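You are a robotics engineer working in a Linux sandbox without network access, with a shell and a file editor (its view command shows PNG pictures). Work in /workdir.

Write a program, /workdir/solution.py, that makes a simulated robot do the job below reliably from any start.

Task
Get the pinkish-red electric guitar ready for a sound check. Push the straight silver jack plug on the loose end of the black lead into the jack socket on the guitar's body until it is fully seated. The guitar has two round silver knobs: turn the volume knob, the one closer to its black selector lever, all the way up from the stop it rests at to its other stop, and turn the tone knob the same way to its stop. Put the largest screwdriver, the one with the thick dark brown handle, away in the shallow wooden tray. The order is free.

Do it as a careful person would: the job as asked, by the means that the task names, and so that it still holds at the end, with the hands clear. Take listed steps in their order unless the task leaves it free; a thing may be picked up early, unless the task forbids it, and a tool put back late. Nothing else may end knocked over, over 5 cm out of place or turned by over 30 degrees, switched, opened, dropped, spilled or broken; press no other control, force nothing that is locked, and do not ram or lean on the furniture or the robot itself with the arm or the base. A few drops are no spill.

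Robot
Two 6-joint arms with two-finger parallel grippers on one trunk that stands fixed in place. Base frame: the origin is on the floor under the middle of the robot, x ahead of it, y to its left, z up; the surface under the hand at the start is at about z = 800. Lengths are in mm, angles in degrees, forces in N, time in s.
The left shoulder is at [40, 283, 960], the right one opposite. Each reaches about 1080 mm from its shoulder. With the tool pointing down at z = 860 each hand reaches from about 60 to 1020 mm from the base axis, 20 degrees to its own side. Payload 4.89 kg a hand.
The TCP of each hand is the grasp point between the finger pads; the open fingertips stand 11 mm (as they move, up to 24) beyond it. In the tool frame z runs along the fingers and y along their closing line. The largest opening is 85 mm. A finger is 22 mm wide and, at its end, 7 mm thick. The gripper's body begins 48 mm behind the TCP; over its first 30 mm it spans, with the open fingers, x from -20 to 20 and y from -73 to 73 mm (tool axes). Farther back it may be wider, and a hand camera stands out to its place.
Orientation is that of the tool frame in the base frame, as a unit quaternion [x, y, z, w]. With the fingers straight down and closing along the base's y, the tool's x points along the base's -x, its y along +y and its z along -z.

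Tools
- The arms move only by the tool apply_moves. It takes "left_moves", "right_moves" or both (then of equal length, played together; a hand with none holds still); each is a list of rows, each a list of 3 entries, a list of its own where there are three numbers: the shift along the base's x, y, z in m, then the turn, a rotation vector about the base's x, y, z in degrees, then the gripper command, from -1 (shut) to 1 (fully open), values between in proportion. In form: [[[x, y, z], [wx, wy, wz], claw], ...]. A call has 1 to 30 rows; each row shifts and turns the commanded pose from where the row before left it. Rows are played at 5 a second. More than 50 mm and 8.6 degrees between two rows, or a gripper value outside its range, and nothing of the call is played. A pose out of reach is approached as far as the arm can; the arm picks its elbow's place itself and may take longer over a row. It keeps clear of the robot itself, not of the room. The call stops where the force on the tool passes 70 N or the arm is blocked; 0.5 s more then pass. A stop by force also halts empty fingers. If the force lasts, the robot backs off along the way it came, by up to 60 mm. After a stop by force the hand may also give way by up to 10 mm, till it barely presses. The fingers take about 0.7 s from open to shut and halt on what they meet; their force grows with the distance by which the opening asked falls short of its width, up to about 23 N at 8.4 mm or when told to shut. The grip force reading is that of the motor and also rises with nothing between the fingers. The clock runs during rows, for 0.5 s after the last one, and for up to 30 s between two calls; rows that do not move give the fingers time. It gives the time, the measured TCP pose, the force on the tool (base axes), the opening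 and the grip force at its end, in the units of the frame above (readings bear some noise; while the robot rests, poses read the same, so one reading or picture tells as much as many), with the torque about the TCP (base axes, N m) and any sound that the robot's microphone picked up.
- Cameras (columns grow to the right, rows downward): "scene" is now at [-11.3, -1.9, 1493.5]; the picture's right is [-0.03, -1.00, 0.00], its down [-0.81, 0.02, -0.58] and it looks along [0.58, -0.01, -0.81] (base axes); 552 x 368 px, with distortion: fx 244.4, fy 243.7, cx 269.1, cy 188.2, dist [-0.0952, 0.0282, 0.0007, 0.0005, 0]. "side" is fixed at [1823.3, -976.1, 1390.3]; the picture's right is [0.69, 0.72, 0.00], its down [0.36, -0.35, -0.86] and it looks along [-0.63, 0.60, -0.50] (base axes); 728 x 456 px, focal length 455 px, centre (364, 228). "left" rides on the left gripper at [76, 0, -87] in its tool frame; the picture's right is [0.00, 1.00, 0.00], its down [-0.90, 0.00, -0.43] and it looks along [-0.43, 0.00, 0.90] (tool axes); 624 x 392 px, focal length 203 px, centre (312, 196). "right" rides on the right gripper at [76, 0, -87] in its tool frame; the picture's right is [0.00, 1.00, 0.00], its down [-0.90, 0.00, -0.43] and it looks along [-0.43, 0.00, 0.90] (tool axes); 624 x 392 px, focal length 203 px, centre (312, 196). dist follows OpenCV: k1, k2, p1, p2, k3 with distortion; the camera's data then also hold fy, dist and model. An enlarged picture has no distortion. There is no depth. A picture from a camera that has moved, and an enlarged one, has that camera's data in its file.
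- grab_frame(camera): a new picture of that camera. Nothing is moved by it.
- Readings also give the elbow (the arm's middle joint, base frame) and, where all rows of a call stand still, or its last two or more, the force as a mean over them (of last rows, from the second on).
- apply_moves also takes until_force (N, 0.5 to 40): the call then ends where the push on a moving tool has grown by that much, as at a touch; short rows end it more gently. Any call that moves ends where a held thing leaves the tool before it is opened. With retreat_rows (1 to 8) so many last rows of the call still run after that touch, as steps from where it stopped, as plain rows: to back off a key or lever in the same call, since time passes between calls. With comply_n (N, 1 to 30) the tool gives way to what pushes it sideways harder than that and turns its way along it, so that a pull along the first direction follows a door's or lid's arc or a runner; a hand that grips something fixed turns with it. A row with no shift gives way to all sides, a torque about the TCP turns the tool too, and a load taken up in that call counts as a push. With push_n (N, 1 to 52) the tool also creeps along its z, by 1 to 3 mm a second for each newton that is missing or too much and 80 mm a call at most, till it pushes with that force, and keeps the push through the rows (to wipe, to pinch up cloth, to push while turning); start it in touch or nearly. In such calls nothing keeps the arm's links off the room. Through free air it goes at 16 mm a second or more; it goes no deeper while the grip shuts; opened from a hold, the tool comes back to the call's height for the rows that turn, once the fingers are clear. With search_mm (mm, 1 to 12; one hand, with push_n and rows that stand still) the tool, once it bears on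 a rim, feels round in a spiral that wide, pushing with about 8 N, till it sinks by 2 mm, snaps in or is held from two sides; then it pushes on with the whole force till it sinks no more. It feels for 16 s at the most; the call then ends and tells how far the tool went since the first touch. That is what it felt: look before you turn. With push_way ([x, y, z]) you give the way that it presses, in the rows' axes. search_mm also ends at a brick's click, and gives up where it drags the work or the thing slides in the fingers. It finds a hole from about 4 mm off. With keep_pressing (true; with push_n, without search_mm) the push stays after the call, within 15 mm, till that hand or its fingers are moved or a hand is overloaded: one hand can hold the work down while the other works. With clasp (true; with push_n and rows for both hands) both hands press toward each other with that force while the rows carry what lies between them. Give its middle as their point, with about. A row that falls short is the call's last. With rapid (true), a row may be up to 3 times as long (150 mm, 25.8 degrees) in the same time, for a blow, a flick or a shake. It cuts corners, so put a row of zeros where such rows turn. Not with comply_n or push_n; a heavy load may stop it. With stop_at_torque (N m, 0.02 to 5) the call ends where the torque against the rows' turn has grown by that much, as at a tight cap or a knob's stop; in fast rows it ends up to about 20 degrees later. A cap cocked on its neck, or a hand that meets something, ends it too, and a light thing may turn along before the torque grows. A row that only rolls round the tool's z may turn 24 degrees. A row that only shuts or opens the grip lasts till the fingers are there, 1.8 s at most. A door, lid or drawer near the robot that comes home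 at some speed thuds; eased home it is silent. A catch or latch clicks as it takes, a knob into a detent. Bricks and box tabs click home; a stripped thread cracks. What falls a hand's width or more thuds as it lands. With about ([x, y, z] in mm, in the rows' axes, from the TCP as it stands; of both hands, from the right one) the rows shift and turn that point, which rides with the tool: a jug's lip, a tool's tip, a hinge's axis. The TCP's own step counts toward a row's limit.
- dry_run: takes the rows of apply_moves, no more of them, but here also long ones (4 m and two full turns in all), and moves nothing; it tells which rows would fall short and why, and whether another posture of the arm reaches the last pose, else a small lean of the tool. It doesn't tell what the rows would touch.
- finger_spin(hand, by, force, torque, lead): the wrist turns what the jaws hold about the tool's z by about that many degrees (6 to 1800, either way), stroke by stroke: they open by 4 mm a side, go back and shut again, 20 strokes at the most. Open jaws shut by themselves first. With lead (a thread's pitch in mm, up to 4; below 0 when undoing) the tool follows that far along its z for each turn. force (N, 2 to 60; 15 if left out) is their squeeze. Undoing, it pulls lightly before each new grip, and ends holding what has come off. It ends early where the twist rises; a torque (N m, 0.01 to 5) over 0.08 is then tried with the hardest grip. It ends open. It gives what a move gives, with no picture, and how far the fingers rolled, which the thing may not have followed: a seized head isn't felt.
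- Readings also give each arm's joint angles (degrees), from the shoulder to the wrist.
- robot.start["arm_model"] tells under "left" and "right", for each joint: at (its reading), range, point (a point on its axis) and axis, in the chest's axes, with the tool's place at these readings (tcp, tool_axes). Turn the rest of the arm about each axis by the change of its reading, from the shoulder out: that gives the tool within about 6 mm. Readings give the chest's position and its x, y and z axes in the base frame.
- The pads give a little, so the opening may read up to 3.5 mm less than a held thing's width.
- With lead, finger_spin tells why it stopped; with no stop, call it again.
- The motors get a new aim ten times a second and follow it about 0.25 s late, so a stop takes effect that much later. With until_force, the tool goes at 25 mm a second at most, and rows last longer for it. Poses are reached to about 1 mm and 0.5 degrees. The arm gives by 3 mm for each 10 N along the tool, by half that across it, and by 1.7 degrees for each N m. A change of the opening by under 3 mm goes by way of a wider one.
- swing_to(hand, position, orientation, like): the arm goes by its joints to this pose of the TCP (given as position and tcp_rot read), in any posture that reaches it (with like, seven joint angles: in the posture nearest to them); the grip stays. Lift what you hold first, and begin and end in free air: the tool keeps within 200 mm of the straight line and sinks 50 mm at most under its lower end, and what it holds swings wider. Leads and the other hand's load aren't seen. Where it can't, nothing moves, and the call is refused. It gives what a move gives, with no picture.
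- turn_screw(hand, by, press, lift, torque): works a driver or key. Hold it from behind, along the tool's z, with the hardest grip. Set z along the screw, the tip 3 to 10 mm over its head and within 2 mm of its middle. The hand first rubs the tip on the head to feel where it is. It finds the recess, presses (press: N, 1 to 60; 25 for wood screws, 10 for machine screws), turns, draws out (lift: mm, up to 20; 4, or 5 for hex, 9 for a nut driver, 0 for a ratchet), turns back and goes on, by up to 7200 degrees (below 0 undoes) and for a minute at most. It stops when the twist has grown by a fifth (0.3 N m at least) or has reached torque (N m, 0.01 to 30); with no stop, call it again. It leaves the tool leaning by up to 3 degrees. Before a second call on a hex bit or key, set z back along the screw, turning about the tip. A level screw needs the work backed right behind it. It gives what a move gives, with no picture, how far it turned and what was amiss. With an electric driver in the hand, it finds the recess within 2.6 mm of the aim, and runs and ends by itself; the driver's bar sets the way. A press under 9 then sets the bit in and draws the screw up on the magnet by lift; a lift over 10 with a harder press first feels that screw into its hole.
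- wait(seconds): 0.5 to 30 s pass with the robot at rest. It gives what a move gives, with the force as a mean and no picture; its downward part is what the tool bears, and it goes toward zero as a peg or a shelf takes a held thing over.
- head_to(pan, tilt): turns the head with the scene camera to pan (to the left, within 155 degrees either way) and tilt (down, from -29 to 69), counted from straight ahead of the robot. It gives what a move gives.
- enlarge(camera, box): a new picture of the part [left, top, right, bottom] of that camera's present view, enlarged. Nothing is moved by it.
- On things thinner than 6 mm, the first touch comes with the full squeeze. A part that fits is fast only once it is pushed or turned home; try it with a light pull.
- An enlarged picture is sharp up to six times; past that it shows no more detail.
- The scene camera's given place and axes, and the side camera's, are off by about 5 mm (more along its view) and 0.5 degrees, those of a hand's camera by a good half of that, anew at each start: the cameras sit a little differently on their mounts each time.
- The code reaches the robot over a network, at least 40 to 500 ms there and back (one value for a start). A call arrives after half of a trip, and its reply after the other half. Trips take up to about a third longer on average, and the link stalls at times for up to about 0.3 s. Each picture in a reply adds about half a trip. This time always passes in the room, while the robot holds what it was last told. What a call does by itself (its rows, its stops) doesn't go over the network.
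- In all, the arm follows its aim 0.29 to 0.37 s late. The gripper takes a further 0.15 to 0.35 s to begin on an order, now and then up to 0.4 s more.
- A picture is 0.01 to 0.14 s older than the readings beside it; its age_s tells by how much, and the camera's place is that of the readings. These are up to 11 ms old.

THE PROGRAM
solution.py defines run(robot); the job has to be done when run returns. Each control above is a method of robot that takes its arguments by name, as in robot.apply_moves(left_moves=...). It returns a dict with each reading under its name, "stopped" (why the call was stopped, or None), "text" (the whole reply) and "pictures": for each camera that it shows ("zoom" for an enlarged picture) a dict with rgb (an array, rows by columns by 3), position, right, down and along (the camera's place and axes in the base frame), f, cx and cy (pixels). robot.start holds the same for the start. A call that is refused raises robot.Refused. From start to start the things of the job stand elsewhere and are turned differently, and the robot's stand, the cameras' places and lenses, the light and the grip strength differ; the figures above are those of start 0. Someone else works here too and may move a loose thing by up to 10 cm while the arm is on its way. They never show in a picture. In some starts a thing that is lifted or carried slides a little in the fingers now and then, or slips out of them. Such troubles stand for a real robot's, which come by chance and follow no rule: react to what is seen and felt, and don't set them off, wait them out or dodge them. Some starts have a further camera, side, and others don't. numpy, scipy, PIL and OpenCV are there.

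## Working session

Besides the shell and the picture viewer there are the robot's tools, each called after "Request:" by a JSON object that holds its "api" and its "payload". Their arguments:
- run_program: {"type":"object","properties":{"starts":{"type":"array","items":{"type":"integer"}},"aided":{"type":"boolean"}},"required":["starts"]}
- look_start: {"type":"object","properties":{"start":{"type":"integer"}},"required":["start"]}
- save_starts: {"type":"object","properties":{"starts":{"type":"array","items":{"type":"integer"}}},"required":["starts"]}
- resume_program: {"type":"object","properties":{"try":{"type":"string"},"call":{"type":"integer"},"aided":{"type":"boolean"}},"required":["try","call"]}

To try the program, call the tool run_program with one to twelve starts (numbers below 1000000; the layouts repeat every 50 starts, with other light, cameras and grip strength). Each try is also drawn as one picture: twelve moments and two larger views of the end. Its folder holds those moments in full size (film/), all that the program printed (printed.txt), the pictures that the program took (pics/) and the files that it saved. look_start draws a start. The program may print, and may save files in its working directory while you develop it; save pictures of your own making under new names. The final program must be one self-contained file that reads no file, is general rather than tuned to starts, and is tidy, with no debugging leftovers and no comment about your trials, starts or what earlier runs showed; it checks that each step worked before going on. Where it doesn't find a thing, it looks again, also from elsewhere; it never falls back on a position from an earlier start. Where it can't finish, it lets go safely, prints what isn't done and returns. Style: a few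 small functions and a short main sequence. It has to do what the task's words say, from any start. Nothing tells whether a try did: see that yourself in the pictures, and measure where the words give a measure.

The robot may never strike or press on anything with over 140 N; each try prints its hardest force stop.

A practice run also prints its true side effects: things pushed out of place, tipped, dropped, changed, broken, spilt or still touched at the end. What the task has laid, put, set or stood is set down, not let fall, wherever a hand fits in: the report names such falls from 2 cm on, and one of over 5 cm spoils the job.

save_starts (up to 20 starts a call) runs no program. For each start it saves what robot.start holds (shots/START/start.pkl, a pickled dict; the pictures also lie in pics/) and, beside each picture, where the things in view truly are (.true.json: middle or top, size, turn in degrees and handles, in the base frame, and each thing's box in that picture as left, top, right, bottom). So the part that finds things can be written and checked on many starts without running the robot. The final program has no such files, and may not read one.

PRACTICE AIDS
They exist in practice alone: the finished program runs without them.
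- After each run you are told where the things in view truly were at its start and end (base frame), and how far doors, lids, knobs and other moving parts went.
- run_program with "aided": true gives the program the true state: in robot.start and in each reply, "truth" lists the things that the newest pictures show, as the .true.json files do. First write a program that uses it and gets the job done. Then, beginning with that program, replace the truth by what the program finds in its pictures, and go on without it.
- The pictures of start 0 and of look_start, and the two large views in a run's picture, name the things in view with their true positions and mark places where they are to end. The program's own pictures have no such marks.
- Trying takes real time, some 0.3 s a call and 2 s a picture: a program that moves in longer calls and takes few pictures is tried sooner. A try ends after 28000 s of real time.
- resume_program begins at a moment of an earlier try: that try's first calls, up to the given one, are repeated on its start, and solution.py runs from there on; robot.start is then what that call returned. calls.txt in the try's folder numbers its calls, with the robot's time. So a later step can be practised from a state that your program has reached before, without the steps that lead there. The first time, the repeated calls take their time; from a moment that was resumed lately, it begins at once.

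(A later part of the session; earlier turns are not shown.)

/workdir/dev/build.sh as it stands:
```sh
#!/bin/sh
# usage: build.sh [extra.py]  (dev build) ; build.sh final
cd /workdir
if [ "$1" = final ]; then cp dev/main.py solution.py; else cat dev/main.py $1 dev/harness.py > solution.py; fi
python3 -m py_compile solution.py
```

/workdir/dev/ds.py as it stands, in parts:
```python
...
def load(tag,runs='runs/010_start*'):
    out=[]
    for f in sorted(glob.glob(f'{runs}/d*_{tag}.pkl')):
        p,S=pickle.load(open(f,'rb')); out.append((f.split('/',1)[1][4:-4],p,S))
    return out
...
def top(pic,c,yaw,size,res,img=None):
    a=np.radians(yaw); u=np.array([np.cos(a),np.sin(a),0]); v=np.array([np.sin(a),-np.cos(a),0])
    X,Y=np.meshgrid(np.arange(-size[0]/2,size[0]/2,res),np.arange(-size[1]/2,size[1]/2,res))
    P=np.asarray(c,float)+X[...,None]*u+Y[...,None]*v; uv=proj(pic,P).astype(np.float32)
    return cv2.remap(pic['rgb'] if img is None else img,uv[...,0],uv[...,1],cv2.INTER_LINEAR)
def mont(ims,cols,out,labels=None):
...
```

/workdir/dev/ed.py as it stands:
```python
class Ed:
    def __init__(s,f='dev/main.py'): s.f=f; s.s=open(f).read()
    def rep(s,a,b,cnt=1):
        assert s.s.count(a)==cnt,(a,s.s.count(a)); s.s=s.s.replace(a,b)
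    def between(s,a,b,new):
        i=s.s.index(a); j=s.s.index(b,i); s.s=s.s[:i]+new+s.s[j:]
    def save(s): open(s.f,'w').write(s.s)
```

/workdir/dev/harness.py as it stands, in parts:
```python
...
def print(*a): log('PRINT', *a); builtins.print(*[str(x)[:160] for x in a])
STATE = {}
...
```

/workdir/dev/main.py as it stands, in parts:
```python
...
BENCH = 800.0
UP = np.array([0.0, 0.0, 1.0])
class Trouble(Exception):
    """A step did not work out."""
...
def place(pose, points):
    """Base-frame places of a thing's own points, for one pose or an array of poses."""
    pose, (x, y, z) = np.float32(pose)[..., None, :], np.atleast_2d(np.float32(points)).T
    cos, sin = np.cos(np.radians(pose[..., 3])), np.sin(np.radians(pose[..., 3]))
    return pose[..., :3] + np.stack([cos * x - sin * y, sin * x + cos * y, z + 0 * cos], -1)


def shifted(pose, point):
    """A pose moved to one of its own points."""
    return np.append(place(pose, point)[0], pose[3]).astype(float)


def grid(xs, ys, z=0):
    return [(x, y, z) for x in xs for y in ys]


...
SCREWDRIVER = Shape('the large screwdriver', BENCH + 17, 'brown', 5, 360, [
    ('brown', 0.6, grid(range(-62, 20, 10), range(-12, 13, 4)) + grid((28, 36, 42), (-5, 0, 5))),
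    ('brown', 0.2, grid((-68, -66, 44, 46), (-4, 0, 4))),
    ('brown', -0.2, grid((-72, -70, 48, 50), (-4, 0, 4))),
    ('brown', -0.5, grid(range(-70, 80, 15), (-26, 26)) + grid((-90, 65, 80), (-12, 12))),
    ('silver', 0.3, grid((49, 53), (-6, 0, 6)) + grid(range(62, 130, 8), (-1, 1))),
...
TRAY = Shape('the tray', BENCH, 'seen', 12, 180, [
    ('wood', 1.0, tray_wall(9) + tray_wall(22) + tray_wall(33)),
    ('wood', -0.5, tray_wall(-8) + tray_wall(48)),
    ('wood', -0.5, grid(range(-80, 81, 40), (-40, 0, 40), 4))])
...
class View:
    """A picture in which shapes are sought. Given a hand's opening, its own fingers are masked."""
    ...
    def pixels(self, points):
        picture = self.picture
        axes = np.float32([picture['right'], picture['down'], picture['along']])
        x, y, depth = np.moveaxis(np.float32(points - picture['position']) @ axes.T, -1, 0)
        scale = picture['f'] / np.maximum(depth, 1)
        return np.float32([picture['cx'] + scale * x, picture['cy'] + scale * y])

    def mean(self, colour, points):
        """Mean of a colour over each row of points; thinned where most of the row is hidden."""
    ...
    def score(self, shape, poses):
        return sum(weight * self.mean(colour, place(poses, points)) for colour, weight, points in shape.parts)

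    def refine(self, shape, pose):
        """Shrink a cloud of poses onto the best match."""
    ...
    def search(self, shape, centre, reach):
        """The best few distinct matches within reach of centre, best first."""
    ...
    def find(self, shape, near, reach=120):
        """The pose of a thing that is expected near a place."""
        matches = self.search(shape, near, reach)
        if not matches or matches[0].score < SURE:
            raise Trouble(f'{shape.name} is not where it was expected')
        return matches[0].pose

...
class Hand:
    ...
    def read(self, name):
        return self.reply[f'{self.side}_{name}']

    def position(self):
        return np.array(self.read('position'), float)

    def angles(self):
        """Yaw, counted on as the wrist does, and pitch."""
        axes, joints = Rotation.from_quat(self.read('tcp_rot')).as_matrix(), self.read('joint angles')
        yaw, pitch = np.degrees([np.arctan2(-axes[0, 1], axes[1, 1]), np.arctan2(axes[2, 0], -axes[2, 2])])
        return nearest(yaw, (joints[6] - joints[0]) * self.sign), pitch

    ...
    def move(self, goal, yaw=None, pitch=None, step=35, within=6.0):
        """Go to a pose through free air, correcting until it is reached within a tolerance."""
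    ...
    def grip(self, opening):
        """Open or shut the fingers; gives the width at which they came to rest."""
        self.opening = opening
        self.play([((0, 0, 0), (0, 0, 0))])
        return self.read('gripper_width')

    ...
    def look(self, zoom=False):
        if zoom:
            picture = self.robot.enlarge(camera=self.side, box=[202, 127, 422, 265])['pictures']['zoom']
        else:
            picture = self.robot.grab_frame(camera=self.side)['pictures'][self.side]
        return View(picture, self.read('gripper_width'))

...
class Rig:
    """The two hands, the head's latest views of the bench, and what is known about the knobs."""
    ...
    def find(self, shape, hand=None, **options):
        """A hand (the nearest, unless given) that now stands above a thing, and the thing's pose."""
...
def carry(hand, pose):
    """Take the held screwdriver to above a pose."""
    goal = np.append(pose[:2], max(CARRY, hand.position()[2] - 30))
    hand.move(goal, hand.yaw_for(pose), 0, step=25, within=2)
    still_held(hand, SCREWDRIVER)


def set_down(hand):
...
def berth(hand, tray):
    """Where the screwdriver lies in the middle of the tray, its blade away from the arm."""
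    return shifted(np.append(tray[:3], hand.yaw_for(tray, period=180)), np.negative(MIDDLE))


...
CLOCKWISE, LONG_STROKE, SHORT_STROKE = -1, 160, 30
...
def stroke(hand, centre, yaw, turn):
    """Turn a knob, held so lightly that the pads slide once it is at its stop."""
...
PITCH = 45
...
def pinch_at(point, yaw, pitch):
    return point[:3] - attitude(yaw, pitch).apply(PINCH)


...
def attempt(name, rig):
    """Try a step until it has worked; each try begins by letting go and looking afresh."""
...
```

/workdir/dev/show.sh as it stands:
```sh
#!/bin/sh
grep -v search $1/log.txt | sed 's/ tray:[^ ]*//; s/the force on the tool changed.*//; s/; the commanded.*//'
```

```bash
cd /workdir; cat > dev/t10.py <<'E'
import sys,glob,pickle; sys.path.insert(0,'dev')
from ds import *
from main import *
ims=[]
for f in ['015_start20/d021_home_in','014_start54/d039_home_in','015_start54/d077_home_in']:
    p,S=pickle.load(open(f'runs/{f}.pkl','rb')); t=S['large screwdriver']; true=shifted([*t['centre'],t['yaw']],(-40,0,0))
    v=View(p,85); fit=v.refine(SCREWDRIVER,true); print(np.round(fit-true,1),v.score(SCREWDRIVER,[fit]))
    m=v.search(SCREWDRIVER,true,40); print([(round(x.score,2),np.round(x.pose-true,1)) for x in m[:3]])
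    c=shifted(true,(40,0,0))
    ims+= [top(p,c[:3],true[3],(270,80),0.6),top(p,c[:3],true[3],(270,80),0.6,v.maps['brown']),top(p,c[:3],true[3],(270,80),0.6,v.maps['silver'])]
mont(ims,3,'dev/m.png')
E
python3 dev/t10.py
```

```text
[ 1.  -2.   4.6 -0.3] [0.80034001]
[(np.float64(0.81), array([14.2,  6.5,  0. , -2.4])), (np.float64(0.81), array([14.2,  6.5,  0. , -2.4])), (np.float64(0.8), array([ 3.1, -1.1,  0. , -0.3]))]
[ 0.8 -1.4  7.9  0.5] [0.88309028]
[(np.float64(0.88), array([3.2, 1.5, 0. , 0.5])), (np.float64(0.87), array([10.3, 14.9,  0. , -1.2])), (np.float64(0.64), array([20.5, 27.7,  0. , -0.3]))]
[ 2.  -3.2 12.2  0.2] [0.74495203]
[(np.float64(0.74), array([0.7, 2.5, 0. , 0.2])), (np.float64(0.74), array([0.7, 2.5, 0. , 0.2])), (np.float64(0.58), array([  5.6, -20.9,   0. , 179.3]))]
```

View /workdir/dev/m.png

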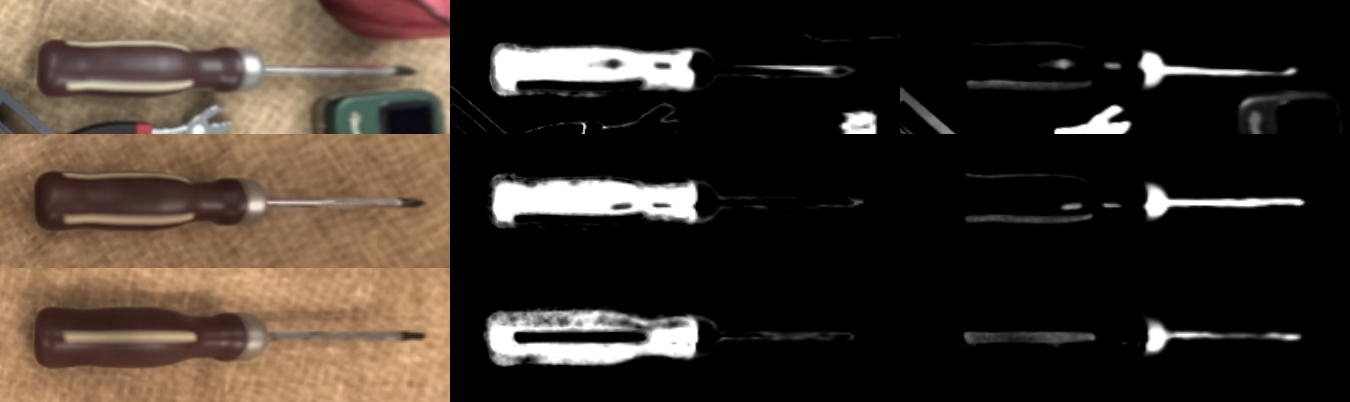

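```bash
cd /workdir; python3 - <<'E'
import sys; sys.path.insert(0,'dev')
from ed import Ed
e=Ed()
e.rep("('brown', 0.6, grid(range(-62, 20, 10), range(-12, 13, 4)) + grid((28, 36, 42), (-5, 0, 5))),","('brown', 0.45, grid(range(-62, 20, 10), range(-9, 10, 3)) + grid((28, 36, 42), (-5, 0, 5))),")
e.rep("('brown', 0.2, grid((-68, -66, 44, 46), (-4, 0, 4))),","('brown', 0.3, grid((-68, -66, 44, 46), (-4, 0, 4))),")
e.rep("('brown', -0.2, grid((-72, -70, 48, 50), (-4, 0, 4))),","('brown', -0.3, grid((-72, -70, 48, 50), (-4, 0, 4))),")
e.save()
E
export OMP_NUM_THREADS=1; python3 dev/t9.py '015_*' '014_*'; dev/build.sh
```

```text
head False rolled False 47 min [ 0.82 -3.73 -1.98 -2.26  0.55  0.25] max [ 0.93  5.07  5.04 -0.05  0.66  1.36] mean [ 0.88  1.39  0.93 -1.32  0.63  0.92]
head False rolled True 13 min [ 0.71 -3.44 -3.64 -0.26  0.53  0.5 ] max [ 0.84  2.82 -0.62  1.02  0.6   1.5 ] mean [ 0.8  -0.82 -1.75  0.27  0.57  0.94]
head True rolled False 23 min [  0.72 -15.15 -18.31  -2.59   0.56   1.03] max [ 0.95 19.76 13.25  2.69  0.92  1.45] mean [ 0.83  5.61 -5.02  1.24  0.65  1.23]
head True rolled True 2 min [ 0.76  2.68 -3.15 -0.32  0.59  1.11] max [ 0.83  3.26 -1.64  1.16  0.61  1.16] mean [ 0.8   2.97 -2.4   0.42  0.6   1.14]
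```

Request:
{"api": "run_program", "payload": {"starts": [23,24,25,26,27,28,29,30], "aided": true}}

```text
start 23: the program ran to its end; ended at 436 s after 175 calls; force stops 0; side effects: none; picture: runs/016_start23/film.png
truly, at the start (base frame, mm): straight jack plug middle [652.0, -400.0, 806.0], turned -90.0 degrees; electric guitar middle [1166.0, -198.0, 829.0], turned -30.0 degrees; guitar volume knob middle [798.0, -99.0, 853.0], turned to 0.0 degrees (shut 0.0, open 300.0); guitar tone knob middle [770.0, -83.0, 853.0], turned to 150.0 degrees (shut 0.0, open 300.0); large screwdriver middle [920.0, -318.0, 817.0], turned 24.0 degrees; parts tray top [531.0, 153.0, 804.0], turned 180.0 degrees; parts tray middle [531.0, 153.0, 820.0], turned 180.0 degrees; hex key middle [483.0, 191.0, 806.0], turned -177.0 degrees; bit case clasp middle [824.0, -398.0, 815.0], turned to -0.0 degrees (shut 90.0, open 0.0); narrow slotted bit middle [762.0, -498.0, 807.0], turned -107.0 degrees; bit case lid middle [811.0, -441.0, 805.0], turned to 0.0 degrees (shut 180.0, open 0.0); small cross-head bit middle [776.0, -503.0, 807.0], turned -107.0 degrees; wide slotted bit middle [790.0, -507.0, 807.0], turned -107.0 degrees; bit case middle [790.0, -509.0, 809.0], turned -107.0 degrees; large cross-head bit middle [805.0, -512.0, 807.0], turned -107.0 degrees; diagonal pliers middle [892.0, -378.0, 805.0], turned -131.0 degrees
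truly, at the end (base frame, mm): straight jack plug middle [745.0, -71.0, 856.0], turned -82.0 degrees; electric guitar middle [1165.0, -198.0, 829.0], turned -30.0 degrees; guitar volume knob middle [797.0, -99.0, 853.0], turned to 300.0 degrees (shut 0.0, open 300.0); guitar tone knob middle [769.0, -83.0, 853.0], turned to 300.0 degrees (shut 0.0, open 300.0); large screwdriver middle [531.0, 137.0, 821.0], turned 89.0 degrees; parts tray top [531.0, 153.0, 804.0], turned 180.0 degrees; sanding block middle [730.0, 660.0, 815.0], turned -10.0 degrees; narrow slotted bit middle [762.0, -498.0, 807.0], turned -107.0 degrees; ash test board middle [790.0, 520.0, 821.0], turned 0.0 degrees
truly, parts that move: guitar volume knob turns from 0 (shut) to 300 (open) degrees: 0 at the start, 0 to 300 on the way, 300 at the end; guitar tone knob turns from 0 (shut) to 300 (open) degrees: 150 at the start, 150 to 300 on the way, 300 at the end; bit case clasp turns from 90 (shut) to 0 (open) degrees: -0 at the start, -0 to -0 on the way, -0 at the end; bit case lid turns from 180 (shut) to 0 (open) degrees: 0 at the start, 0 to 0 on the way, 0 at the end; diagonal pliers handle turns from 0 (shut) to -24 (open) degrees: 0 at the start, 0 to 0 on the way, 0 at the end; tuner key slides from 0 (shut) to 2 (open) mm: -0 at the start, -0 to -0 on the way, -0 at the end; neck pickup slides from -3 (shut) to 2 (open) mm: -0 at the start, -0 to -0 on the way, -0 at the end; pickup selector switch turns from -28 (shut) to 28 (open) degrees: -28 at the start, -28 to -28 on the way, -28 at the end
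Ready for the sound check.

start 24: the program ran to its end; ended at 405 s after 176 calls; force stops 0; side effects: none; picture: runs/016_start24/film.png
truly, at the start (base frame, mm): straight jack plug middle [602.0, -300.0, 806.0], turned -90.0 degrees; electric guitar middle [1116.0, -98.0, 829.0], turned -30.0 degrees; guitar volume knob middle [748.0, 1.0, 853.0], turned to 0.0 degrees (shut 0.0, open 300.0); guitar tone knob middle [720.0, 17.0, 853.0], turned to 150.0 degrees (shut 0.0, open 300.0); large screwdriver middle [870.0, -218.0, 817.0], turned 24.0 degrees; parts tray top [447.0, 257.0, 804.0], turned -20.0 degrees; hex key middle [479.0, 205.0, 806.0], turned -16.0 degrees; bit case clasp middle [774.0, -298.0, 815.0], turned to -0.0 degrees (shut 90.0, open 0.0); parts tray middle [447.0, 257.0, 820.0], turned -20.0 degrees; narrow slotted bit middle [712.0, -398.0, 807.0], turned -107.0 degrees; bit case lid middle [761.0, -341.0, 805.0], turned to 0.0 degrees (shut 180.0, open 0.0); small cross-head bit middle [726.0, -403.0, 807.0], turned -107.0 degrees; wide slotted bit middle [741.0, -407.0, 807.0], turned -107.0 degrees; bit case middle [740.0, -409.0, 809.0], turned -107.0 degrees; large cross-head bit middle [755.0, -412.0, 807.0], turned -107.0 degrees; hex bit middle [769.0, -416.0, 807.0], turned -107.0 degrees
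truly, at the end (base frame, mm): straight jack plug middle [695.0, 30.0, 856.0], turned -75.0 degrees; electric guitar middle [1115.0, -98.0, 829.0], turned -30.0 degrees; guitar volume knob middle [747.0, 2.0, 853.0], turned to 300.0 degrees (shut 0.0, open 300.0); guitar tone knob middle [719.0, 18.0, 853.0], turned to 300.0 degrees (shut 0.0, open 300.0); large screwdriver middle [443.0, 251.0, 821.0], turned 71.0 degrees; parts tray top [447.0, 257.0, 804.0], turned -20.0 degrees; sanding block middle [680.0, 760.0, 815.0], turned -10.0 degrees; volume pot on its jig middle [720.0, -670.0, 816.0], turned -90.0 degrees; ash test board middle [740.0, 620.0, 821.0], turned 0.0 degrees; narrow slotted bit middle [712.0, -398.0, 807.0], turned -107.0 degrees; parts tray middle [447.0, 257.0, 820.0], turned -20.0 degrees
truly, parts that move: guitar volume knob turns from 0 (shut) to 300 (open) degrees: 0 at the start, 0 to 300 on the way, 300 at the end; guitar tone knob turns from 0 (shut) to 300 (open) degrees: 150 at the start, 150 to 300 on the way, 300 at the end; bit case clasp turns from 90 (shut) to 0 (open) degrees: -0 at the start, -0 to -0 on the way, -0 at the end; bit case lid turns from 180 (shut) to 0 (open) degrees: 0 at the start, 0 to 0 on the way, 0 at the end; pickup selector switch turns from -28 (shut) to 28 (open) degrees: -28 at the start, -28 to -28 on the way, -28 at the end; diagonal pliers handle turns from 0 (shut) to -24 (open) degrees: 0 at the start, 0 to 0 on the way, 0 at the end; tuner key slides from 0 (shut) to 2 (open) mm: -0 at the start, -0 to -0 on the way, -0 at the end; neck pickup slides from -3 (shut) to 2 (open) mm: -0 at the start, -0 to -0 on the way, -0 at the end
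Ready for the sound check.

start 25: the program ran to its end; ended at 498 s after 232 calls; force stops 0; side effects: none; picture: runs/016_start25/film.png
truly, at the start (base frame, mm): straight jack plug middle [602.0, -350.0, 806.0], turned -90.0 degrees; electric guitar middle [1116.0, -148.0, 829.0], turned -30.0 degrees; guitar volume knob middle [748.0, -49.0, 853.0], turned to 0.0 degrees (shut 0.0, open 300.0); guitar tone knob middle [720.0, -33.0, 853.0], turned to 150.0 degrees (shut 0.0, open 300.0); large screwdriver middle [870.0, -268.0, 817.0], turned 24.0 degrees; parts tray top [444.0, 173.0, 804.0], turned -15.0 degrees; hex key middle [480.0, 124.0, 806.0], turned -12.0 degrees; parts tray middle [444.0, 173.0, 820.0], turned -15.0 degrees; narrow slotted bit middle [712.0, -448.0, 807.0], turned -107.0 degrees; small cross-head bit middle [726.0, -453.0, 807.0], turned -107.0 degrees; wide slotted bit middle [741.0, -457.0, 807.0], turned -107.0 degrees; bit case middle [740.0, -459.0, 809.0], turned -107.0 degrees; large cross-head bit middle [755.0, -461.0, 807.0], turned -107.0 degrees; bit case lid middle [761.0, -391.0, 805.0], turned to 0.0 degrees (shut 180.0, open 0.0); bit case clasp middle [774.0, -348.0, 815.0], turned to -0.0 degrees (shut 90.0, open 0.0); hex bit middle [769.0, -466.0, 807.0], turned -107.0 degrees
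truly, at the end (base frame, mm): straight jack plug middle [695.0, -21.0, 856.0], turned -87.0 degrees; electric guitar middle [1116.0, -148.0, 829.0], turned -30.0 degrees; guitar volume knob middle [748.0, -49.0, 853.0], turned to 300.0 degrees (shut 0.0, open 300.0); guitar tone knob middle [720.0, -33.0, 853.0], turned to 300.0 degrees (shut 0.0, open 300.0); large screwdriver middle [440.0, 167.0, 821.0], turned 78.0 degrees; parts tray top [444.0, 173.0, 804.0], turned -15.0 degrees; sanding block middle [680.0, 710.0, 815.0], turned -10.0 degrees; ash test board middle [740.0, 570.0, 821.0], turned 0.0 degrees; volume pot on its jig middle [720.0, -720.0, 816.0], turned -90.0 degrees; narrow slotted bit middle [712.0, -448.0, 807.0], turned -107.0 degrees; small cross-head bit middle [726.0, -453.0, 807.0], turned -107.0 degrees; bit case middle [740.0, -459.0, 809.0], turned -107.0 degrees; wide slotted bit middle [741.0, -457.0, 807.0], turned -107.0 degrees; large cross-head bit middle [755.0, -461.0, 807.0], turned -107.0 degrees
truly, parts that move: guitar volume knob turns from 0 (shut) to 300 (open) degrees: 0 at the start, 0 to 300 on the way, 300 at the end; guitar tone knob turns from 0 (shut) to 300 (open) degrees: 150 at the start, 150 to 300 on the way, 300 at the end; bit case lid turns from 180 (shut) to 0 (open) degrees: 0 at the start, 0 to 0 on the way, 0 at the end; bit case clasp turns from 90 (shut) to 0 (open) degrees: -0 at the start, -0 to -0 on the way, -0 at the end; pickup selector switch turns from -28 (shut) to 28 (open) degrees: -28 at the start, -28 to -28 on the way, -28 at the end; diagonal pliers handle turns from 0 (shut) to -24 (open) degrees: 0 at the start, 0 to 0 on the way, 0 at the end; tuner key slides from 0 (shut)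 to 2 (open) mm: -0 at the start, -0 to -0 on the way, -0 at the end; neck pickup slides from -3 (shut) to 2 (open) mm: -0 at the start, -0 to -0 on the way, -0 at the end
While putting the screwdriver away: the large screwdriver has slipped out
While putting the screwdriver away: stopped in row 1 (right hand): the held thing left the tool; the commanded pose is now the measured one
While putting the screwdriver away: stopped in row 5 (right hand): the held thing left the tool; the commanded pose is now the measured one
Ready for the sound check.

start 26: the program ran to its end; ended at 429 s after 197 calls; force stops 0; side effects: none; picture: runs/016_start26/film.png
truly, at the start (base frame, mm): straight jack plug middle [652.0, -350.0, 806.0], turned -90.0 degrees; electric guitar middle [1166.0, -148.0, 829.0], turned -30.0 degrees; guitar volume knob middle [798.0, -49.0, 853.0], turned to 0.0 degrees (shut 0.0, open 300.0); guitar tone knob middle [770.0, -33.0, 853.0], turned to 150.0 degrees (shut 0.0, open 300.0); large screwdriver middle [920.0, -268.0, 817.0], turned 24.0 degrees; parts tray top [631.0, 380.0, 804.0], turned 83.0 degrees; parts tray middle [631.0, 380.0, 820.0], turned 83.0 degrees; narrow slotted bit middle [762.0, -448.0, 807.0], turned -107.0 degrees; small cross-head bit middle [776.0, -453.0, 807.0], turned -107.0 degrees
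truly, at the end (base frame, mm): straight jack plug middle [745.0, -21.0, 856.0], turned -87.0 degrees; electric guitar middle [1166.0, -148.0, 829.0], turned -30.0 degrees; guitar volume knob middle [798.0, -49.0, 853.0], turned to 300.0 degrees (shut 0.0, open 300.0); guitar tone knob middle [770.0, -33.0, 853.0], turned to 300.0 degrees (shut 0.0, open 300.0); large screwdriver middle [629.0, 383.0, 821.0], turned -4.0 degrees; parts tray top [631.0, 380.0, 804.0], turned 83.0 degrees; hex key middle [675.0, 423.0, 806.0], turned 86.0 degrees; parts tray middle [631.0, 380.0, 820.0], turned 83.0 degrees; sanding block middle [730.0, 710.0, 815.0], turned -10.0 degrees; ash test board middle [790.0, 570.0, 821.0], turned 0.0 degrees; volume pot on its jig middle [770.0, -720.0, 816.0], turned -90.0 degrees
truly, parts that move: guitar volume knob turns from 0 (shut) to 300 (open) degrees: 0 at the start, 0 to 300 on the way, 300 at the end; guitar tone knob turns from 0 (shut) to 300 (open) degrees: 150 at the start, 136.1 to 300 on the way, 300 at the end; diagonal pliers handle turns from 0 (shut) to -24 (open) degrees: 0 at the start, 0 to 0 on the way, 0 at the end; bit case clasp turns from 90 (shut) to 0 (open) degrees: -0 at the start, -0 to -0 on the way, -0 at the end; bit case lid turns from 180 (shut) to 0 (open) degrees: 0 at the start, 0 to 0 on the way, 0 at the end; tuner key slides from 0 (shut) to 2 (open) mm: -0 at the start, -0 to -0 on the way, -0 at the end; pickup selector switch turns from -28 (shut) to 28 (open) degrees: -28 at the start, -28 to -28 on the way, -28 at the end; neck pickup slides from -3 (shut) to 2 (open) mm: -0 at the start, -0 to -0 on the way, -0 at the end
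Ready for the sound check.

start 27: the program ran to its end; ended at 416 s after 176 calls; force stops 0; side effects: none; picture: runs/016_start27/film.png
truly, at the start (base frame, mm): straight jack plug middle [602.0, -300.0, 806.0], turned -90.0 degrees; electric guitar middle [1116.0, -98.0, 829.0], turned -30.0 degrees; guitar volume knob middle [748.0, 1.0, 853.0], turned to 0.0 degrees (shut 0.0, open 300.0); guitar tone knob middle [720.0, 17.0, 853.0], turned to 150.0 degrees (shut 0.0, open 300.0); large screwdriver middle [870.0, -218.0, 817.0], turned 24.0 degrees; parts tray top [434.0, 230.0, 804.0], turned -10.0 degrees; hex key middle [474.0, 184.0, 806.0], turned -7.0 degrees; parts tray middle [434.0, 230.0, 820.0], turned -10.0 degrees; narrow slotted bit middle [712.0, -398.0, 807.0], turned -107.0 degrees; small cross-head bit middle [726.0, -403.0, 807.0], turned -107.0 degrees; bit case clasp middle [774.0, -298.0, 815.0], turned to -0.0 degrees (shut 90.0, open 0.0); bit case lid middle [761.0, -341.0, 805.0], turned to 0.0 degrees (shut 180.0, open 0.0); wide slotted bit middle [741.0, -407.0, 807.0], turned -107.0 degrees; bit case middle [740.0, -409.0, 809.0], turned -107.0 degrees; large cross-head bit middle [755.0, -412.0, 807.0], turned -107.0 degrees; pickup selector switch middle [778.0, -13.0, 858.0], turned to -28.0 degrees (shut -28.0, open 28.0)
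truly, at the end (base frame, mm): straight jack plug middle [695.0, 30.0, 856.0], turned -87.0 degrees; electric guitar middle [1115.0, -98.0, 829.0], turned -30.0 degrees; guitar volume knob middle [747.0, 2.0, 853.0], turned to 300.0 degrees (shut 0.0, open 300.0); guitar tone knob middle [719.0, 17.0, 853.0], turned to 300.0 degrees (shut 0.0, open 300.0); large screwdriver middle [438.0, 225.0, 821.0], turned 80.0 degrees; parts tray top [434.0, 230.0, 804.0], turned -10.0 degrees; sanding block middle [680.0, 760.0, 815.0], turned -10.0 degrees; volume pot on its jig middle [720.0, -670.0, 816.0], turned -90.0 degrees; ash test board middle [740.0, 620.0, 821.0], turned 0.0 degrees; narrow slotted bit middle [712.0, -398.0, 807.0], turned -107.0 degrees
truly, parts that move: guitar volume knob turns from 0 (shut) to 300 (open) degrees: 0 at the start, 0 to 300 on the way, 300 at the end; guitar tone knob turns from 0 (shut) to 300 (open) degrees: 150 at the start, 136.6 to 300 on the way, 300 at the end; bit case clasp turns from 90 (shut) to 0 (open) degrees: -0 at the start, -0 to -0 on the way, -0 at the end; bit case lid turns from 180 (shut) to 0 (open) degrees: 0 at the start, 0 to 0 on the way, 0 at the end; pickup selector switch turns from -28 (shut) to 28 (open) degrees: -28 at the start, -28 to -28 on the way, -28 at the end; diagonal pliers handle turns from 0 (shut) to -24 (open) degrees: 0 at the start, 0 to 0 on the way, 0 at the end; tuner key slides from 0 (shut) to 2 (open) mm: -0 at the start, -0 to -0 on the way, -0 at the end; neck pickup slides from -3 (shut) to 2 (open) mm: -0 at the start, -0 to -0 on the way, -0 at the end
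Ready for the sound check.

start 28: the program ran to its end; ended at 498 s after 191 calls; force stops 0; side effects: none; picture: runs/016_start28/film.png
truly, at the start (base frame, mm): straight jack plug middle [652.0, -400.0, 806.0], turned -90.0 degrees; electric guitar middle [1166.0, -198.0, 829.0], turned -30.0 degrees; guitar volume knob middle [798.0, -99.0, 853.0], turned to 0.0 degrees (shut 0.0, open 300.0); guitar tone knob middle [770.0, -83.0, 853.0], turned to 150.0 degrees (shut 0.0, open 300.0); large screwdriver middle [920.0, -318.0, 817.0], turned 24.0 degrees; parts tray top [572.0, 332.0, 804.0], turned -98.0 degrees; hex key middle [528.0, 290.0, 806.0], turned -95.0 degrees; parts tray middle [572.0, 332.0, 820.0], turned -98.0 degrees; narrow slotted bit middle [762.0, -498.0, 807.0], turned -107.0 degrees; small cross-head bit middle [776.0, -503.0, 807.0], turned -107.0 degrees; wide slotted bit middle [790.0, -507.0, 807.0], turned -107.0 degrees; bit case middle [790.0, -509.0, 809.0], turned -107.0 degrees; bit case clasp middle [824.0, -398.0, 815.0], turned to -0.0 degrees (shut 90.0, open 0.0); bit case lid middle [811.0, -441.0, 805.0], turned to 0.0 degrees (shut 180.0, open 0.0); large cross-head bit middle [805.0, -512.0, 807.0], turned -107.0 degrees
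truly, at the end (base frame, mm): straight jack plug middle [745.0, -72.0, 856.0], turned -86.0 degrees; electric guitar middle [1165.0, -198.0, 829.0], turned -30.0 degrees; guitar volume knob middle [797.0, -99.0, 853.0], turned to 300.0 degrees (shut 0.0, open 300.0); guitar tone knob middle [769.0, -83.0, 853.0], turned to 300.0 degrees (shut 0.0, open 300.0); large screwdriver middle [571.0, 334.0, 821.0], turned -7.0 degrees; parts tray top [572.0, 332.0, 804.0], turned -98.0 degrees; sanding block middle [730.0, 660.0, 815.0], turned -10.0 degrees; parts tray middle [572.0, 332.0, 820.0], turned -98.0 degrees; narrow slotted bit middle [762.0, -498.0, 807.0], turned -107.0 degrees; hex key middle [528.0, 290.0, 806.0], turned -95.0 degrees; ash test board middle [790.0, 520.0, 821.0], turned 0.0 degrees
truly, parts that move: guitar volume knob turns from 0 (shut) to 300 (open) degrees: 0 at the start, 0 to 300 on the way, 300 at the end; guitar tone knob turns from 0 (shut) to 300 (open) degrees: 150 at the start, 149.9 to 300 on the way, 300 at the end; bit case clasp turns from 90 (shut) to 0 (open) degrees: -0 at the start, -0 to -0 on the way, -0 at the end; bit case lid turns from 180 (shut) to 0 (open) degrees: 0 at the start, 0 to 0 on the way, 0 at the end; diagonal pliers handle turns from 0 (shut) to -24 (open) degrees: 0 at the start, 0 to 0 on the way, 0 at the end; tuner key slides from 0 (shut) to 2 (open) mm: -0 at the start, -0 to -0 on the way, -0 at the end; pickup selector switch turns from -28 (shut) to 28 (open) degrees: -28 at the start, -28 to -28 on the way, -28 at the end; neck pickup slides from -3 (shut) to 2 (open) mm: -0 at the start, -0 to -0 on the way, -0 at the end
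Ready for the sound check.

start 29: the program ran to its end; ended at 400 s after 171 calls; force stops 0; side effects: none; picture: runs/016_start29/film.png
truly, at the start (base frame, mm): straight jack plug middle [602.0, -300.0, 806.0], turned -90.0 degrees; electric guitar middle [1116.0, -98.0, 829.0], turned -30.0 degrees; guitar volume knob middle [748.0, 1.0, 853.0], turned to 0.0 degrees (shut 0.0, open 300.0); guitar tone knob middle [720.0, 17.0, 853.0], turned to 150.0 degrees (shut 0.0, open 300.0); large screwdriver middle [870.0, -218.0, 817.0], turned 24.0 degrees; parts tray top [477.0, 295.0, 804.0], turned 173.0 degrees; parts tray middle [477.0, 295.0, 820.0], turned 173.0 degrees; hex key middle [434.0, 339.0, 806.0], turned 176.0 degrees; bit case clasp middle [774.0, -298.0, 815.0], turned to -0.0 degrees (shut 90.0, open 0.0); narrow slotted bit middle [712.0, -398.0, 807.0], turned -107.0 degrees; bit case lid middle [761.0, -341.0, 805.0], turned to 0.0 degrees (shut 180.0, open 0.0); small cross-head bit middle [726.0, -403.0, 807.0], turned -107.0 degrees; wide slotted bit middle [741.0, -407.0, 807.0], turned -107.0 degrees; bit case middle [740.0, -409.0, 809.0], turned -107.0 degrees; large cross-head bit middle [755.0, -411.0, 807.0], turned -107.0 degrees; diagonal pliers middle [843.0, -278.0, 805.0], turned -131.0 degrees
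truly, at the end (base frame, mm): straight jack plug middle [694.0, 30.0, 856.0], turned -88.0 degrees; electric guitar middle [1115.0, -98.0, 829.0], turned -30.0 degrees; guitar volume knob middle [747.0, 2.0, 853.0], turned to 300.0 degrees (shut 0.0, open 300.0); guitar tone knob middle [719.0, 17.0, 853.0], turned to 300.0 degrees (shut 0.0, open 300.0); large screwdriver middle [472.0, 295.0, 821.0], turned 86.0 degrees; parts tray top [477.0, 295.0, 804.0], turned 173.0 degrees; sanding block middle [680.0, 760.0, 815.0], turned -10.0 degrees; hex key middle [434.0, 339.0, 806.0], turned 176.0 degrees; ash test board middle [740.0, 620.0, 821.0], turned 0.0 degrees; volume pot on its jig middle [720.0, -670.0, 816.0], turned -90.0 degrees; parts tray middle [477.0, 295.0, 820.0], turned 173.0 degrees; narrow slotted bit middle [712.0, -398.0, 807.0], turned -107.0 degrees
truly, parts that move: guitar volume knob turns from 0 (shut) to 300 (open) degrees: 0 at the start, 0 to 300 on the way, 300 at the end; guitar tone knob turns from 0 (shut) to 300 (open) degrees: 150 at the start, 150 to 300 on the way, 300 at the end; bit case clasp turns from 90 (shut) to 0 (open) degrees: -0 at the start, -0 to -0 on the way, -0 at the end; bit case lid turns from 180 (shut) to 0 (open) degrees: 0 at the start, 0 to 0 on the way, 0 at the end; diagonal pliers handle turns from 0 (shut) to -24 (open) degrees: 0 at the start, 0 to 0 on the way, 0 at the end; tuner key slides from 0 (shut) to 2 (open) mm: -0 at the start, -0 to -0 on the way, -0 at the end; pickup selector switch turns from -28 (shut) to 28 (open) degrees: -28 at the start, -28 to -28 on the way, -28 at the end; neck pickup slides from -3 (shut) to 2 (open) mm: -0 at the start, -0 to -0 on the way, -0 at the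 end
Ready for the sound check.

start 30: the program ran to its end; ended at 520 s after 205 calls; force stops 0; side effects: none; picture: runs/016_start30/film.png
truly, at the start (base frame, mm): straight jack plug middle [552.0, -350.0, 806.0], turned -90.0 degrees; electric guitar middle [1066.0, -148.0, 829.0], turned -30.0 degrees; guitar volume knob middle [698.0, -49.0, 853.0], turned to 0.0 degrees (shut 0.0, open 300.0); guitar tone knob middle [670.0, -33.0, 853.0], turned to 150.0 degrees (shut 0.0, open 300.0); large screwdriver middle [820.0, -268.0, 817.0], turned 24.0 degrees; parts tray top [415.0, 225.0, 804.0], turned 164.0 degrees; bit case clasp middle [724.0, -348.0, 815.0], turned to -0.0 degrees (shut 90.0, open 0.0); bit case lid middle [711.0, -391.0, 805.0], turned to 0.0 degrees (shut 180.0, open 0.0); narrow slotted bit middle [662.0, -448.0, 807.0], turned -107.0 degrees; small cross-head bit middle [676.0, -453.0, 807.0], turned -107.0 degrees; diagonal pliers middle [792.0, -328.0, 805.0], turned -131.0 degrees; wide slotted bit middle [690.0, -457.0, 807.0], turned -107.0 degrees; bit case middle [690.0, -459.0, 809.0], turned -107.0 degrees; large cross-head bit middle [705.0, -461.0, 807.0], turned -107.0 degrees; hex bit middle [719.0, -466.0, 807.0], turned -107.0 degrees; diagonal pliers handle middle [810.0, -357.0, 805.0], turned to 0.0 degrees (shut 0.0, open -24.0)
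truly, at the end (base frame, mm): straight jack plug middle [645.0, -21.0, 856.0], turned -87.0 degrees; electric guitar middle [1065.0, -148.0, 829.0], turned -30.0 degrees; guitar volume knob middle [697.0, -49.0, 853.0], turned to 300.0 degrees (shut 0.0, open 300.0); guitar tone knob middle [669.0, -33.0, 853.0], turned to 300.0 degrees (shut 0.0, open 300.0); large screwdriver middle [412.0, 221.0, 821.0], turned 75.0 degrees; parts tray top [415.0, 225.0, 804.0], turned 164.0 degrees; sanding block middle [630.0, 710.0, 815.0], turned -10.0 degrees; ash test board middle [690.0, 570.0, 821.0], turned 0.0 degrees; volume pot on its jig middle [670.0, -720.0, 816.0], turned -90.0 degrees; narrow slotted bit middle [662.0, -448.0, 807.0], turned -107.0 degrees; small cross-head bit middle [676.0, -453.0, 807.0], turned -107.0 degrees; bit case middle [690.0, -459.0, 809.0], turned -107.0 degrees; wide slotted bit middle [690.0, -457.0, 807.0], turned -107.0 degrees; large cross-head bit middle [705.0, -461.0, 807.0], turned -107.0 degrees; hex bit middle [719.0, -466.0, 807.0], turned -107.0 degrees; pick tin lid middle [760.0, -650.0, 813.0], turned -90.0 degrees
truly, parts that move: guitar volume knob turns from 0 (shut) to 300 (open) degrees: 0 at the start, 0 to 300 on the way, 300 at the end; guitar tone knob turns from 0 (shut) to 300 (open) degrees: 150 at the start, 150 to 300 on the way, 300 at the end; bit case clasp turns from 90 (shut) to 0 (open) degrees: -0 at the start, -0 to -0 on the way, -0 at the end; bit case lid turns from 180 (shut) to 0 (open) degrees: 0 at the start, 0 to 0 on the way, 0 at the end; diagonal pliers handle turns from 0 (shut) to -24 (open) degrees: 0 at the start, 0 to 0 on the way, 0 at the end; pickup selector switch turns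 from -28 (shut) to 28 (open) degrees: -28 at the start, -28 to -28 on the way, -28 at the end; tuner key slides from 0 (shut) to 2 (open) mm: -0 at the start, -0 to -0 on the way, -0 at the end; neck pickup slides from -3 (shut) to 2 (open) mm: -0 at the start, -0 to -0 on the way, 0 at the end
While putting the screwdriver away: the tray is not where it was expected
Ready for the sound check.
```

```bash
cd /workdir; f(){ sed 's/ plug:[^ ]*//; s/ v0 t150//; s/the force on the tool.*//; s/; the commanded.*//; s/ F\[[^ ]* Mz[^ ]*//' | cut -c1-135; }; sed -n '/^21 \|^22 /,/^3[89] /p' runs/016_start23/log.txt | f | grep -v "260 " | head -20; echo; grep -B3 -A1 PRINT runs/016_start25/log.txt | f | head -14; echo; grep -B5 "PRINT While" runs/016_start30/log.txt | f; grep "search tray" runs/016_start30/log.txt | f; for s in 015_start59 015_start22 016_start26 016_start27 016_start28 016_start29; do grep "stroke<turn" runs/$s/log.txt | head -1 | sed 's/ plug:[^ ]*//; s/ sd:[^ ]*//; s/ tray:[^ ]*//'; done
```

```text
22 r move<pick_screwdriver t56 [886.6,-331.8,866.3] w47.0/0.0 
   search large sc 12 0.86[888.8,-331.4,817.0,21.8] 0.64[866.6,-340.1,817.0,201.4] 0.5s
24 r lower<pick_screwdriver t60 [886.8,-334.0,827.9] w47.0/0.0 
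25 r grip<pick_screwdriver t62 [886.8,-333.9,828.1] w33.3/41.7  sd:[920,-319,817]/23/12
26 r move<pick_screwdriver t64 [886.5,-333.6,900.7] w33.1/41.8  sd:[917,-320,889]/23/12
27 r move<carry t68 [499.7,-117.0,901.1] w29.5/41.7  sd:[523,-114,889]/7/12 tray:[531,153,820]/180/0
28 r move<carry t70 [500.2,-119.9,899.6] w29.5/41.9  sd:[524,-117,887]/8/12 tray:[531,153,820]/180/0
29 r move<carry t73 [530.0,102.0,899.7] w29.5/42.2  sd:[530,126,887]/90/12 tray:[531,153,820]/180/0
30 r move<carry t74 [531.0,104.4,900.3] w29.5/42.0  sd:[531,128,888]/90/12 tray:[531,153,820]/180/0
   search tray 120 0.66[530.8,155.8,800.0,92.1] 0.62[530.6,161.4,800.0,92.4] 2.6s
32 r move<carry t78 [532.8,113.8,899.5] w29.5/42.1  sd:[532,138,887]/92/12 tray:[531,153,820]/180/0
   search tray 120 0.78[532.5,155.0,800.0,89.5] 0.77[532.9,157.8,800.0,89.4] 2.3s
34 r move<carry t82 [532.0,113.1,899.1] w29.5/41.0  sd:[532,137,887]/90/12 tray:[531,153,820]/180/0
35 r lower<set_down t86 [531.1,113.6,833.1] w29.5/42.0  sd:[531,137,818]/90/12 tray:[531,153,820]/180/0 stopped in row 16 (right hand):
36 r grip<set_down t87 [530.6,114.4,833.2] w47.5/0.2  sd:[531,137,821]/89/13 tray:[531,153,820]/180/0
37 r move<rise t90 [531.7,112.4,1001.0] w47.5/0.0 
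   search large sc 120 0.90[531.6,97.1,817.0,88.5] 0.90[530.9,97.4,817.0,88.0] 3.8s
   search tray 120 0.82[533.3,155.7,800.0,89.5] 0.54[532.7,69.7,800.0,89.7] 5.7s
39 r move<travel t99 [449.3,-598.6,1099.7] w84.9/0.0  sd:[531,137,821]/89/13

24 r lower<pick_screwdriver t51 [834.2,-282.8,827.1] w47.2/0.0 
25 r grip<pick_screwdriver t53 [834.0,-282.5,827.3] w33.3/19.5  sd:[869,-266,817]/24/12
26 r move<pick_screwdriver t54 [833.6,-282.8,898.8] w0.0/15.7  sd:[876,-267,817]/21/13
PRINT While putting the screwdriver away: the large screwdriver has slipped out
27 r move<rise t55 [834.0,-282.8,897.8] w0.0/16.2  stopped in row 1 (right hand): the held thing left the tool
PRINT While putting the screwdriver away: stopped in row 1 (right hand): the held thing left the tool
28 r move<rise t56 [834.1,-283.6,950.6] w0.0/16.1 
--
50 r lower<pick_screwdriver t106 [840.6,-279.9,826.6] w47.0/0.0 
51 r grip<pick_screwdriver t107 [840.6,-279.9,826.9] w33.2/19.5  sd:[876,-266,817]/21/13
52 r move<pick_screwdriver t110 [840.8,-279.4,898.7] w0.2/16.2  sd:[878,-259,817]/27/13 stopped in row 5 (right hand): the held thing l
PRINT While putting the screwdriver away: stopped in row 5 (right hand): the held thing left the tool
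53 r move<rise t111 [841.0,-279.3,950.9] w0.2/16.1 
--

25 r grip<pick_screwdriver t68 [785.2,-282.2,827.9] w33.1/30.3  sd:[819,-266,817]/24/13
26 r move<pick_screwdriver t70 [784.9,-282.1,900.6] w33.1/30.9  sd:[819,-266,889]/24/13
27 r move<carry t73 [478.8,-120.0,899.4] w33.1/31.2  sd:[514,-132,888]/-21/12 tray:[415,225,820]/164/0
28 r move<carry t77 [402.2,184.0,899.6] w32.7/30.7  sd:[410,219,888]/77/12 tray:[415,225,820]/164/0
   search tray 120 0.57[418.0,232.4,800.0,73.6] 0.48[387.0,123.8,800.0,73.5] 1.9s
PRINT While putting the screwdriver away: the tray is not where it was expected
   search tray 260 0.87[413.2,224.0,800.0,74.7] 0.50[404.3,192.5,800.0,74.5] 9.2s
   search tray 260 0.93[411.7,225.0,800.0,75.2] 0.47[613.0,155.5,800.0,162.3] 8.7s
   search tray 260 0.43[692.5,656.9,800.0,86.7] 0.37[705.1,593.2,800.0,0.1] 7.6s
   search tray 120 0.57[418.0,232.4,800.0,73.6] 0.48[387.0,123.8,800.0,73.5] 1.9s
   search tray 260 0.87[412.5,223.4,800.0,74.8] 0.87[412.2,223.6,800.0,74.8] 3.8s
   search tray 260 0.92[411.4,224.9,800.0,74.6] 0.46[609.0,157.0,800.0,162.1] 7.7s
   search tray 260 0.43[693.4,657.5,800.0,86.0] 0.26[914.9,642.9,800.0,4.1] 4.4s
   search tray 120 0.62[420.4,237.2,800.0,72.6] 0.60[419.3,232.8,800.0,73.1] 3.4s
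   search tray 120 0.84[414.6,226.3,800.0,74.4] 0.60[382.2,112.9,800.0,74.5] 1.9s
   search tray 120 0.71[417.2,227.1,800.0,73.9] 0.50[436.2,295.2,800.0,-15.5] 1.7s
81 l stroke<turn_to_stop t179 [746.8,1.4,876.3] F[-5.0,2.6,0.2] Mz0.02 w18.8/20.2  v160 t150
69 r stroke<turn_to_stop t174 [746.2,-98.7,875.6] F[-7.1,1.8,0.7] Mz-0.01 w18.8/15.5  v160 t140
85 r stroke<turn_to_stop t184 [797.2,-49.0,876.5] F[-4.2,-0.1,2.3] Mz0.01 w18.4/13.2  v166 t150
68 l stroke<turn_to_stop t164 [748.6,0.9,875.3] F[4.3,-1.4,0.3] Mz0.01 w18.8/18.8  v159 t137
83 r stroke<turn_to_stop t219 [796.4,-98.5,875.7] F[-4.0,1.6,0.4] Mz0.0 w19.1/19.0  v160 t150
66 l stroke<turn_to_stop t160 [747.7,1.5,875.7] F[2.8,0.6,0.4] Mz-0.02 w18.7/22.8  v160 t150
```

```bash
cd /workdir; cat > dev/t10.py <<'E'
import sys,glob,pickle; sys.path.insert(0,'dev')
from ds import *
from main import *
ims=[]
for f in sorted(glob.glob('runs/016_start30/d*stow*.pkl'))[:3]+sorted(glob.glob('runs/016_start23/d*stow*.pkl'))[:1]:
    p,S=pickle.load(open(f,'rb')); t=S['parts tray']; true=np.array([*t['centre'][:2],800,t['yaw']+90])
    v=View(p,33); fit=v.refine(TRAY,true); print(f,np.round(fit-true,1),v.score(TRAY,[fit]),[round(float(v.mean(c,place([fit],pts))[0]),2) for c,w,pts in TRAY.parts])
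    im=p['rgb'].copy()
    for u in v.pixels(place(fit,TRAY.parts[0][2])).T: cv2.circle(im,tuple(int(x) for x in u),2,(0,255,0),-1)
    ims+= [cv2.resize(i,None,fx=.55,fy=.55,interpolation=cv2.INTER_AREA) for i in (im,v.maps['wood']*0.8+0.2*v.maps['seen'])]
mont(ims,4,'dev/m.png')
E
python3 dev/t10.py; grep -h "search tray 120" runs/01[456]*/log.txt | awk '{print substr($4,1,4)}' | sort | tr '\n' ' '
```

```text
runs/016_start30/d029_stow_screwdriver.pkl [ 5.8 16.9 -6.7 -1.1] [0.61337978] [0.73, 0.23, 0.0]
runs/016_start30/d060_stow_screwdriver.pkl [ 7.1 18.6 -7.5 -1.6] [0.63402969] [0.76, 0.25, 0.0]
runs/016_start30/d062_stow_screwdriver.pkl [ 2.5  3.7 -3.7  0.4] [0.8406081] [0.92, 0.16, 0.0]
runs/016_start23/d031_stow_screwdriver.pkl [-0.7 -0.2  3.9  2.5] [0.65952963] [0.71, 0.1, 0.0]
0.57 0.61 0.62 0.64 0.64 0.66 0.68 0.68 0.68 0.69 0.69 0.70 0.70 0.71 0.71 0.72 0.72 0.72 0.73 0.73 0.73 0.73 0.74 0.74 0.75 0.76 0.76 0.76 0.76 0.77 0.77 0.77 0.77 0.78 0.78 0.78 0.78 0.78 0.80 0.81 0.81 0.82 0.82 0.83 0.84 0.84 0.84 0.84 0.84 0.85 0.85 0.86 0.86 0.87 0.87 0.88 0.88 0.88 0.88 0.88 0.89 
```

View /workdir/dev/m.png

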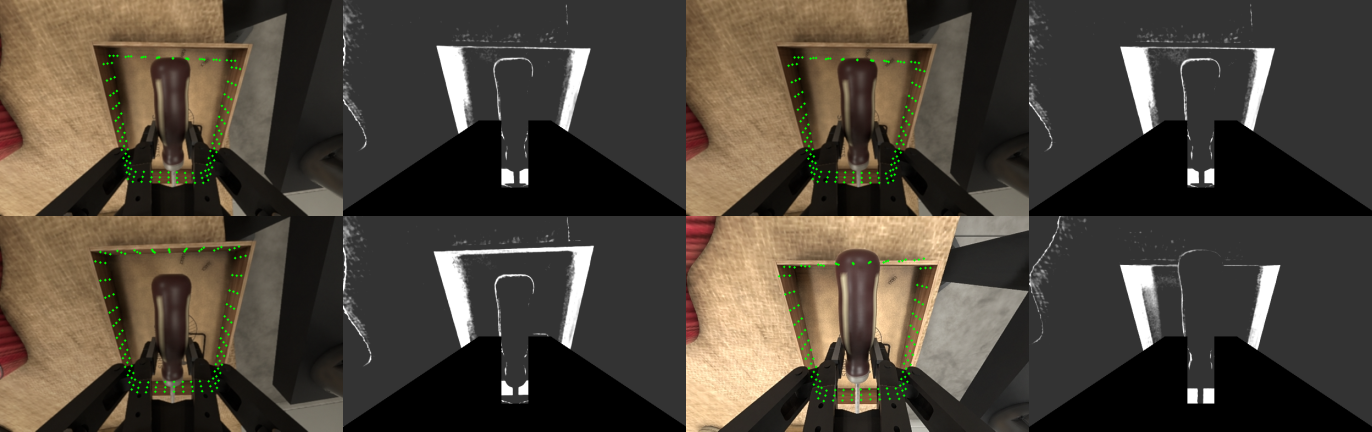

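```bash
cd /workdir; python3 - <<'E'
import sys; sys.path.insert(0,'dev')
from ed import Ed
e=Ed()
e.rep('''    for _ in range(2):
        carry(hand, berth(hand, tray))
        tray = hand.look().find(TRAY, tray)
    carry(hand, berth(hand, tray))
    set_down(hand)
    view = hand.look()
''','''    for _ in range(2):
        carry(hand, shifted(berth(hand, tray), OVERLOOK))
        tray = hand.look().find(TRAY, tray)
    carry(hand, berth(hand, tray))
    set_down(hand)
    hand.move(hand.position() + place([0, 0, 0, hand.angles()[0]], OVERLOOK)[0])
    view = hand.look()
''')
e.rep('''CARRY = BENCH + 100
''','''CARRY = BENCH + 100
OVERLOOK = (40, 0, 0)   # from the berth: where the hand's camera sees the inside of all four walls of the tray
''')
e.rep('''        if self.opening < self.read('gripper_width') - 2:
''','''        if self.opening < 20:
''')
e.rep('''    for _ in range(8):
        stroke(''','''    for _ in range(12):
        stroke(''')
e.rep('''        turn = SHORT_STROKE if went < turn - 8 else LONG_STROKE
''','''        if went < turn - 8:
            turn = SHORT_STROKE
''')
e.rep('''    for _ in range(8):
        try:''','''    for _ in range(10):
        try:''')
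e.save()
E
cat > dev/x2.py <<'E'

DROPS = [0.5, 0.75, 1.0, 0.88]
_enter = enter_socket
def enter_socket(hand, socket):
    if not DROPS: return _enter(hand, socket)
    k = DROPS.pop(0); goal = pinch_at(socket[:3] + 160 * UP, socket[3], -PITCH); y0, p0 = hand.angles()
    hand.move(hand.position() * (1 - k) + goal * k, y0 + (socket[3] - y0) * k, -PITCH * k, step=20)
    hand.grip(30); hand.grip(0); hand.look()
    t = STATE['straight jack plug']; raise Trouble(f"TEST DROP {k} {t['centre']} {t['yaw']} {t['tilt']}")
def run(robot):
    attempt('plugging the lead in', Rig(robot))
E
dev/build.sh dev/x2.py; grep -n "head_view\|PRINT" runs/016_start23/log.txt | head -3; ls runs/016_start23/d*head* runs/016_start24/d*head* | tail -20 | tr '\n' ' '
```

```text
158:PRINT Ready for the sound check.
runs/016_start23/d136_head_view.pkl runs/016_start23/d138_head_view.pkl runs/016_start24/d006_head_view.pkl runs/016_start24/d008_head_view.pkl runs/016_start24/d010_head_view.pkl runs/016_start24/d012_head_view.pkl runs/016_start24/d014_head_view.pkl runs/016_start24/d016_head_view.pkl runs/016_start24/d042_head_view.pkl runs/016_start24/d044_head_view.pkl runs/016_start24/d046_head_view.pkl runs/016_start24/d048_head_view.pkl runs/016_start24/d050_head_view.pkl runs/016_start24/d052_head_view.pkl runs/016_start24/d128_head_view.pkl runs/016_start24/d130_head_view.pkl runs/016_start24/d132_head_view.pkl runs/016_start24/d134_head_view.pkl runs/016_start24/d136_head_view.pkl runs/016_start24/d138_head_view.pkl 
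```

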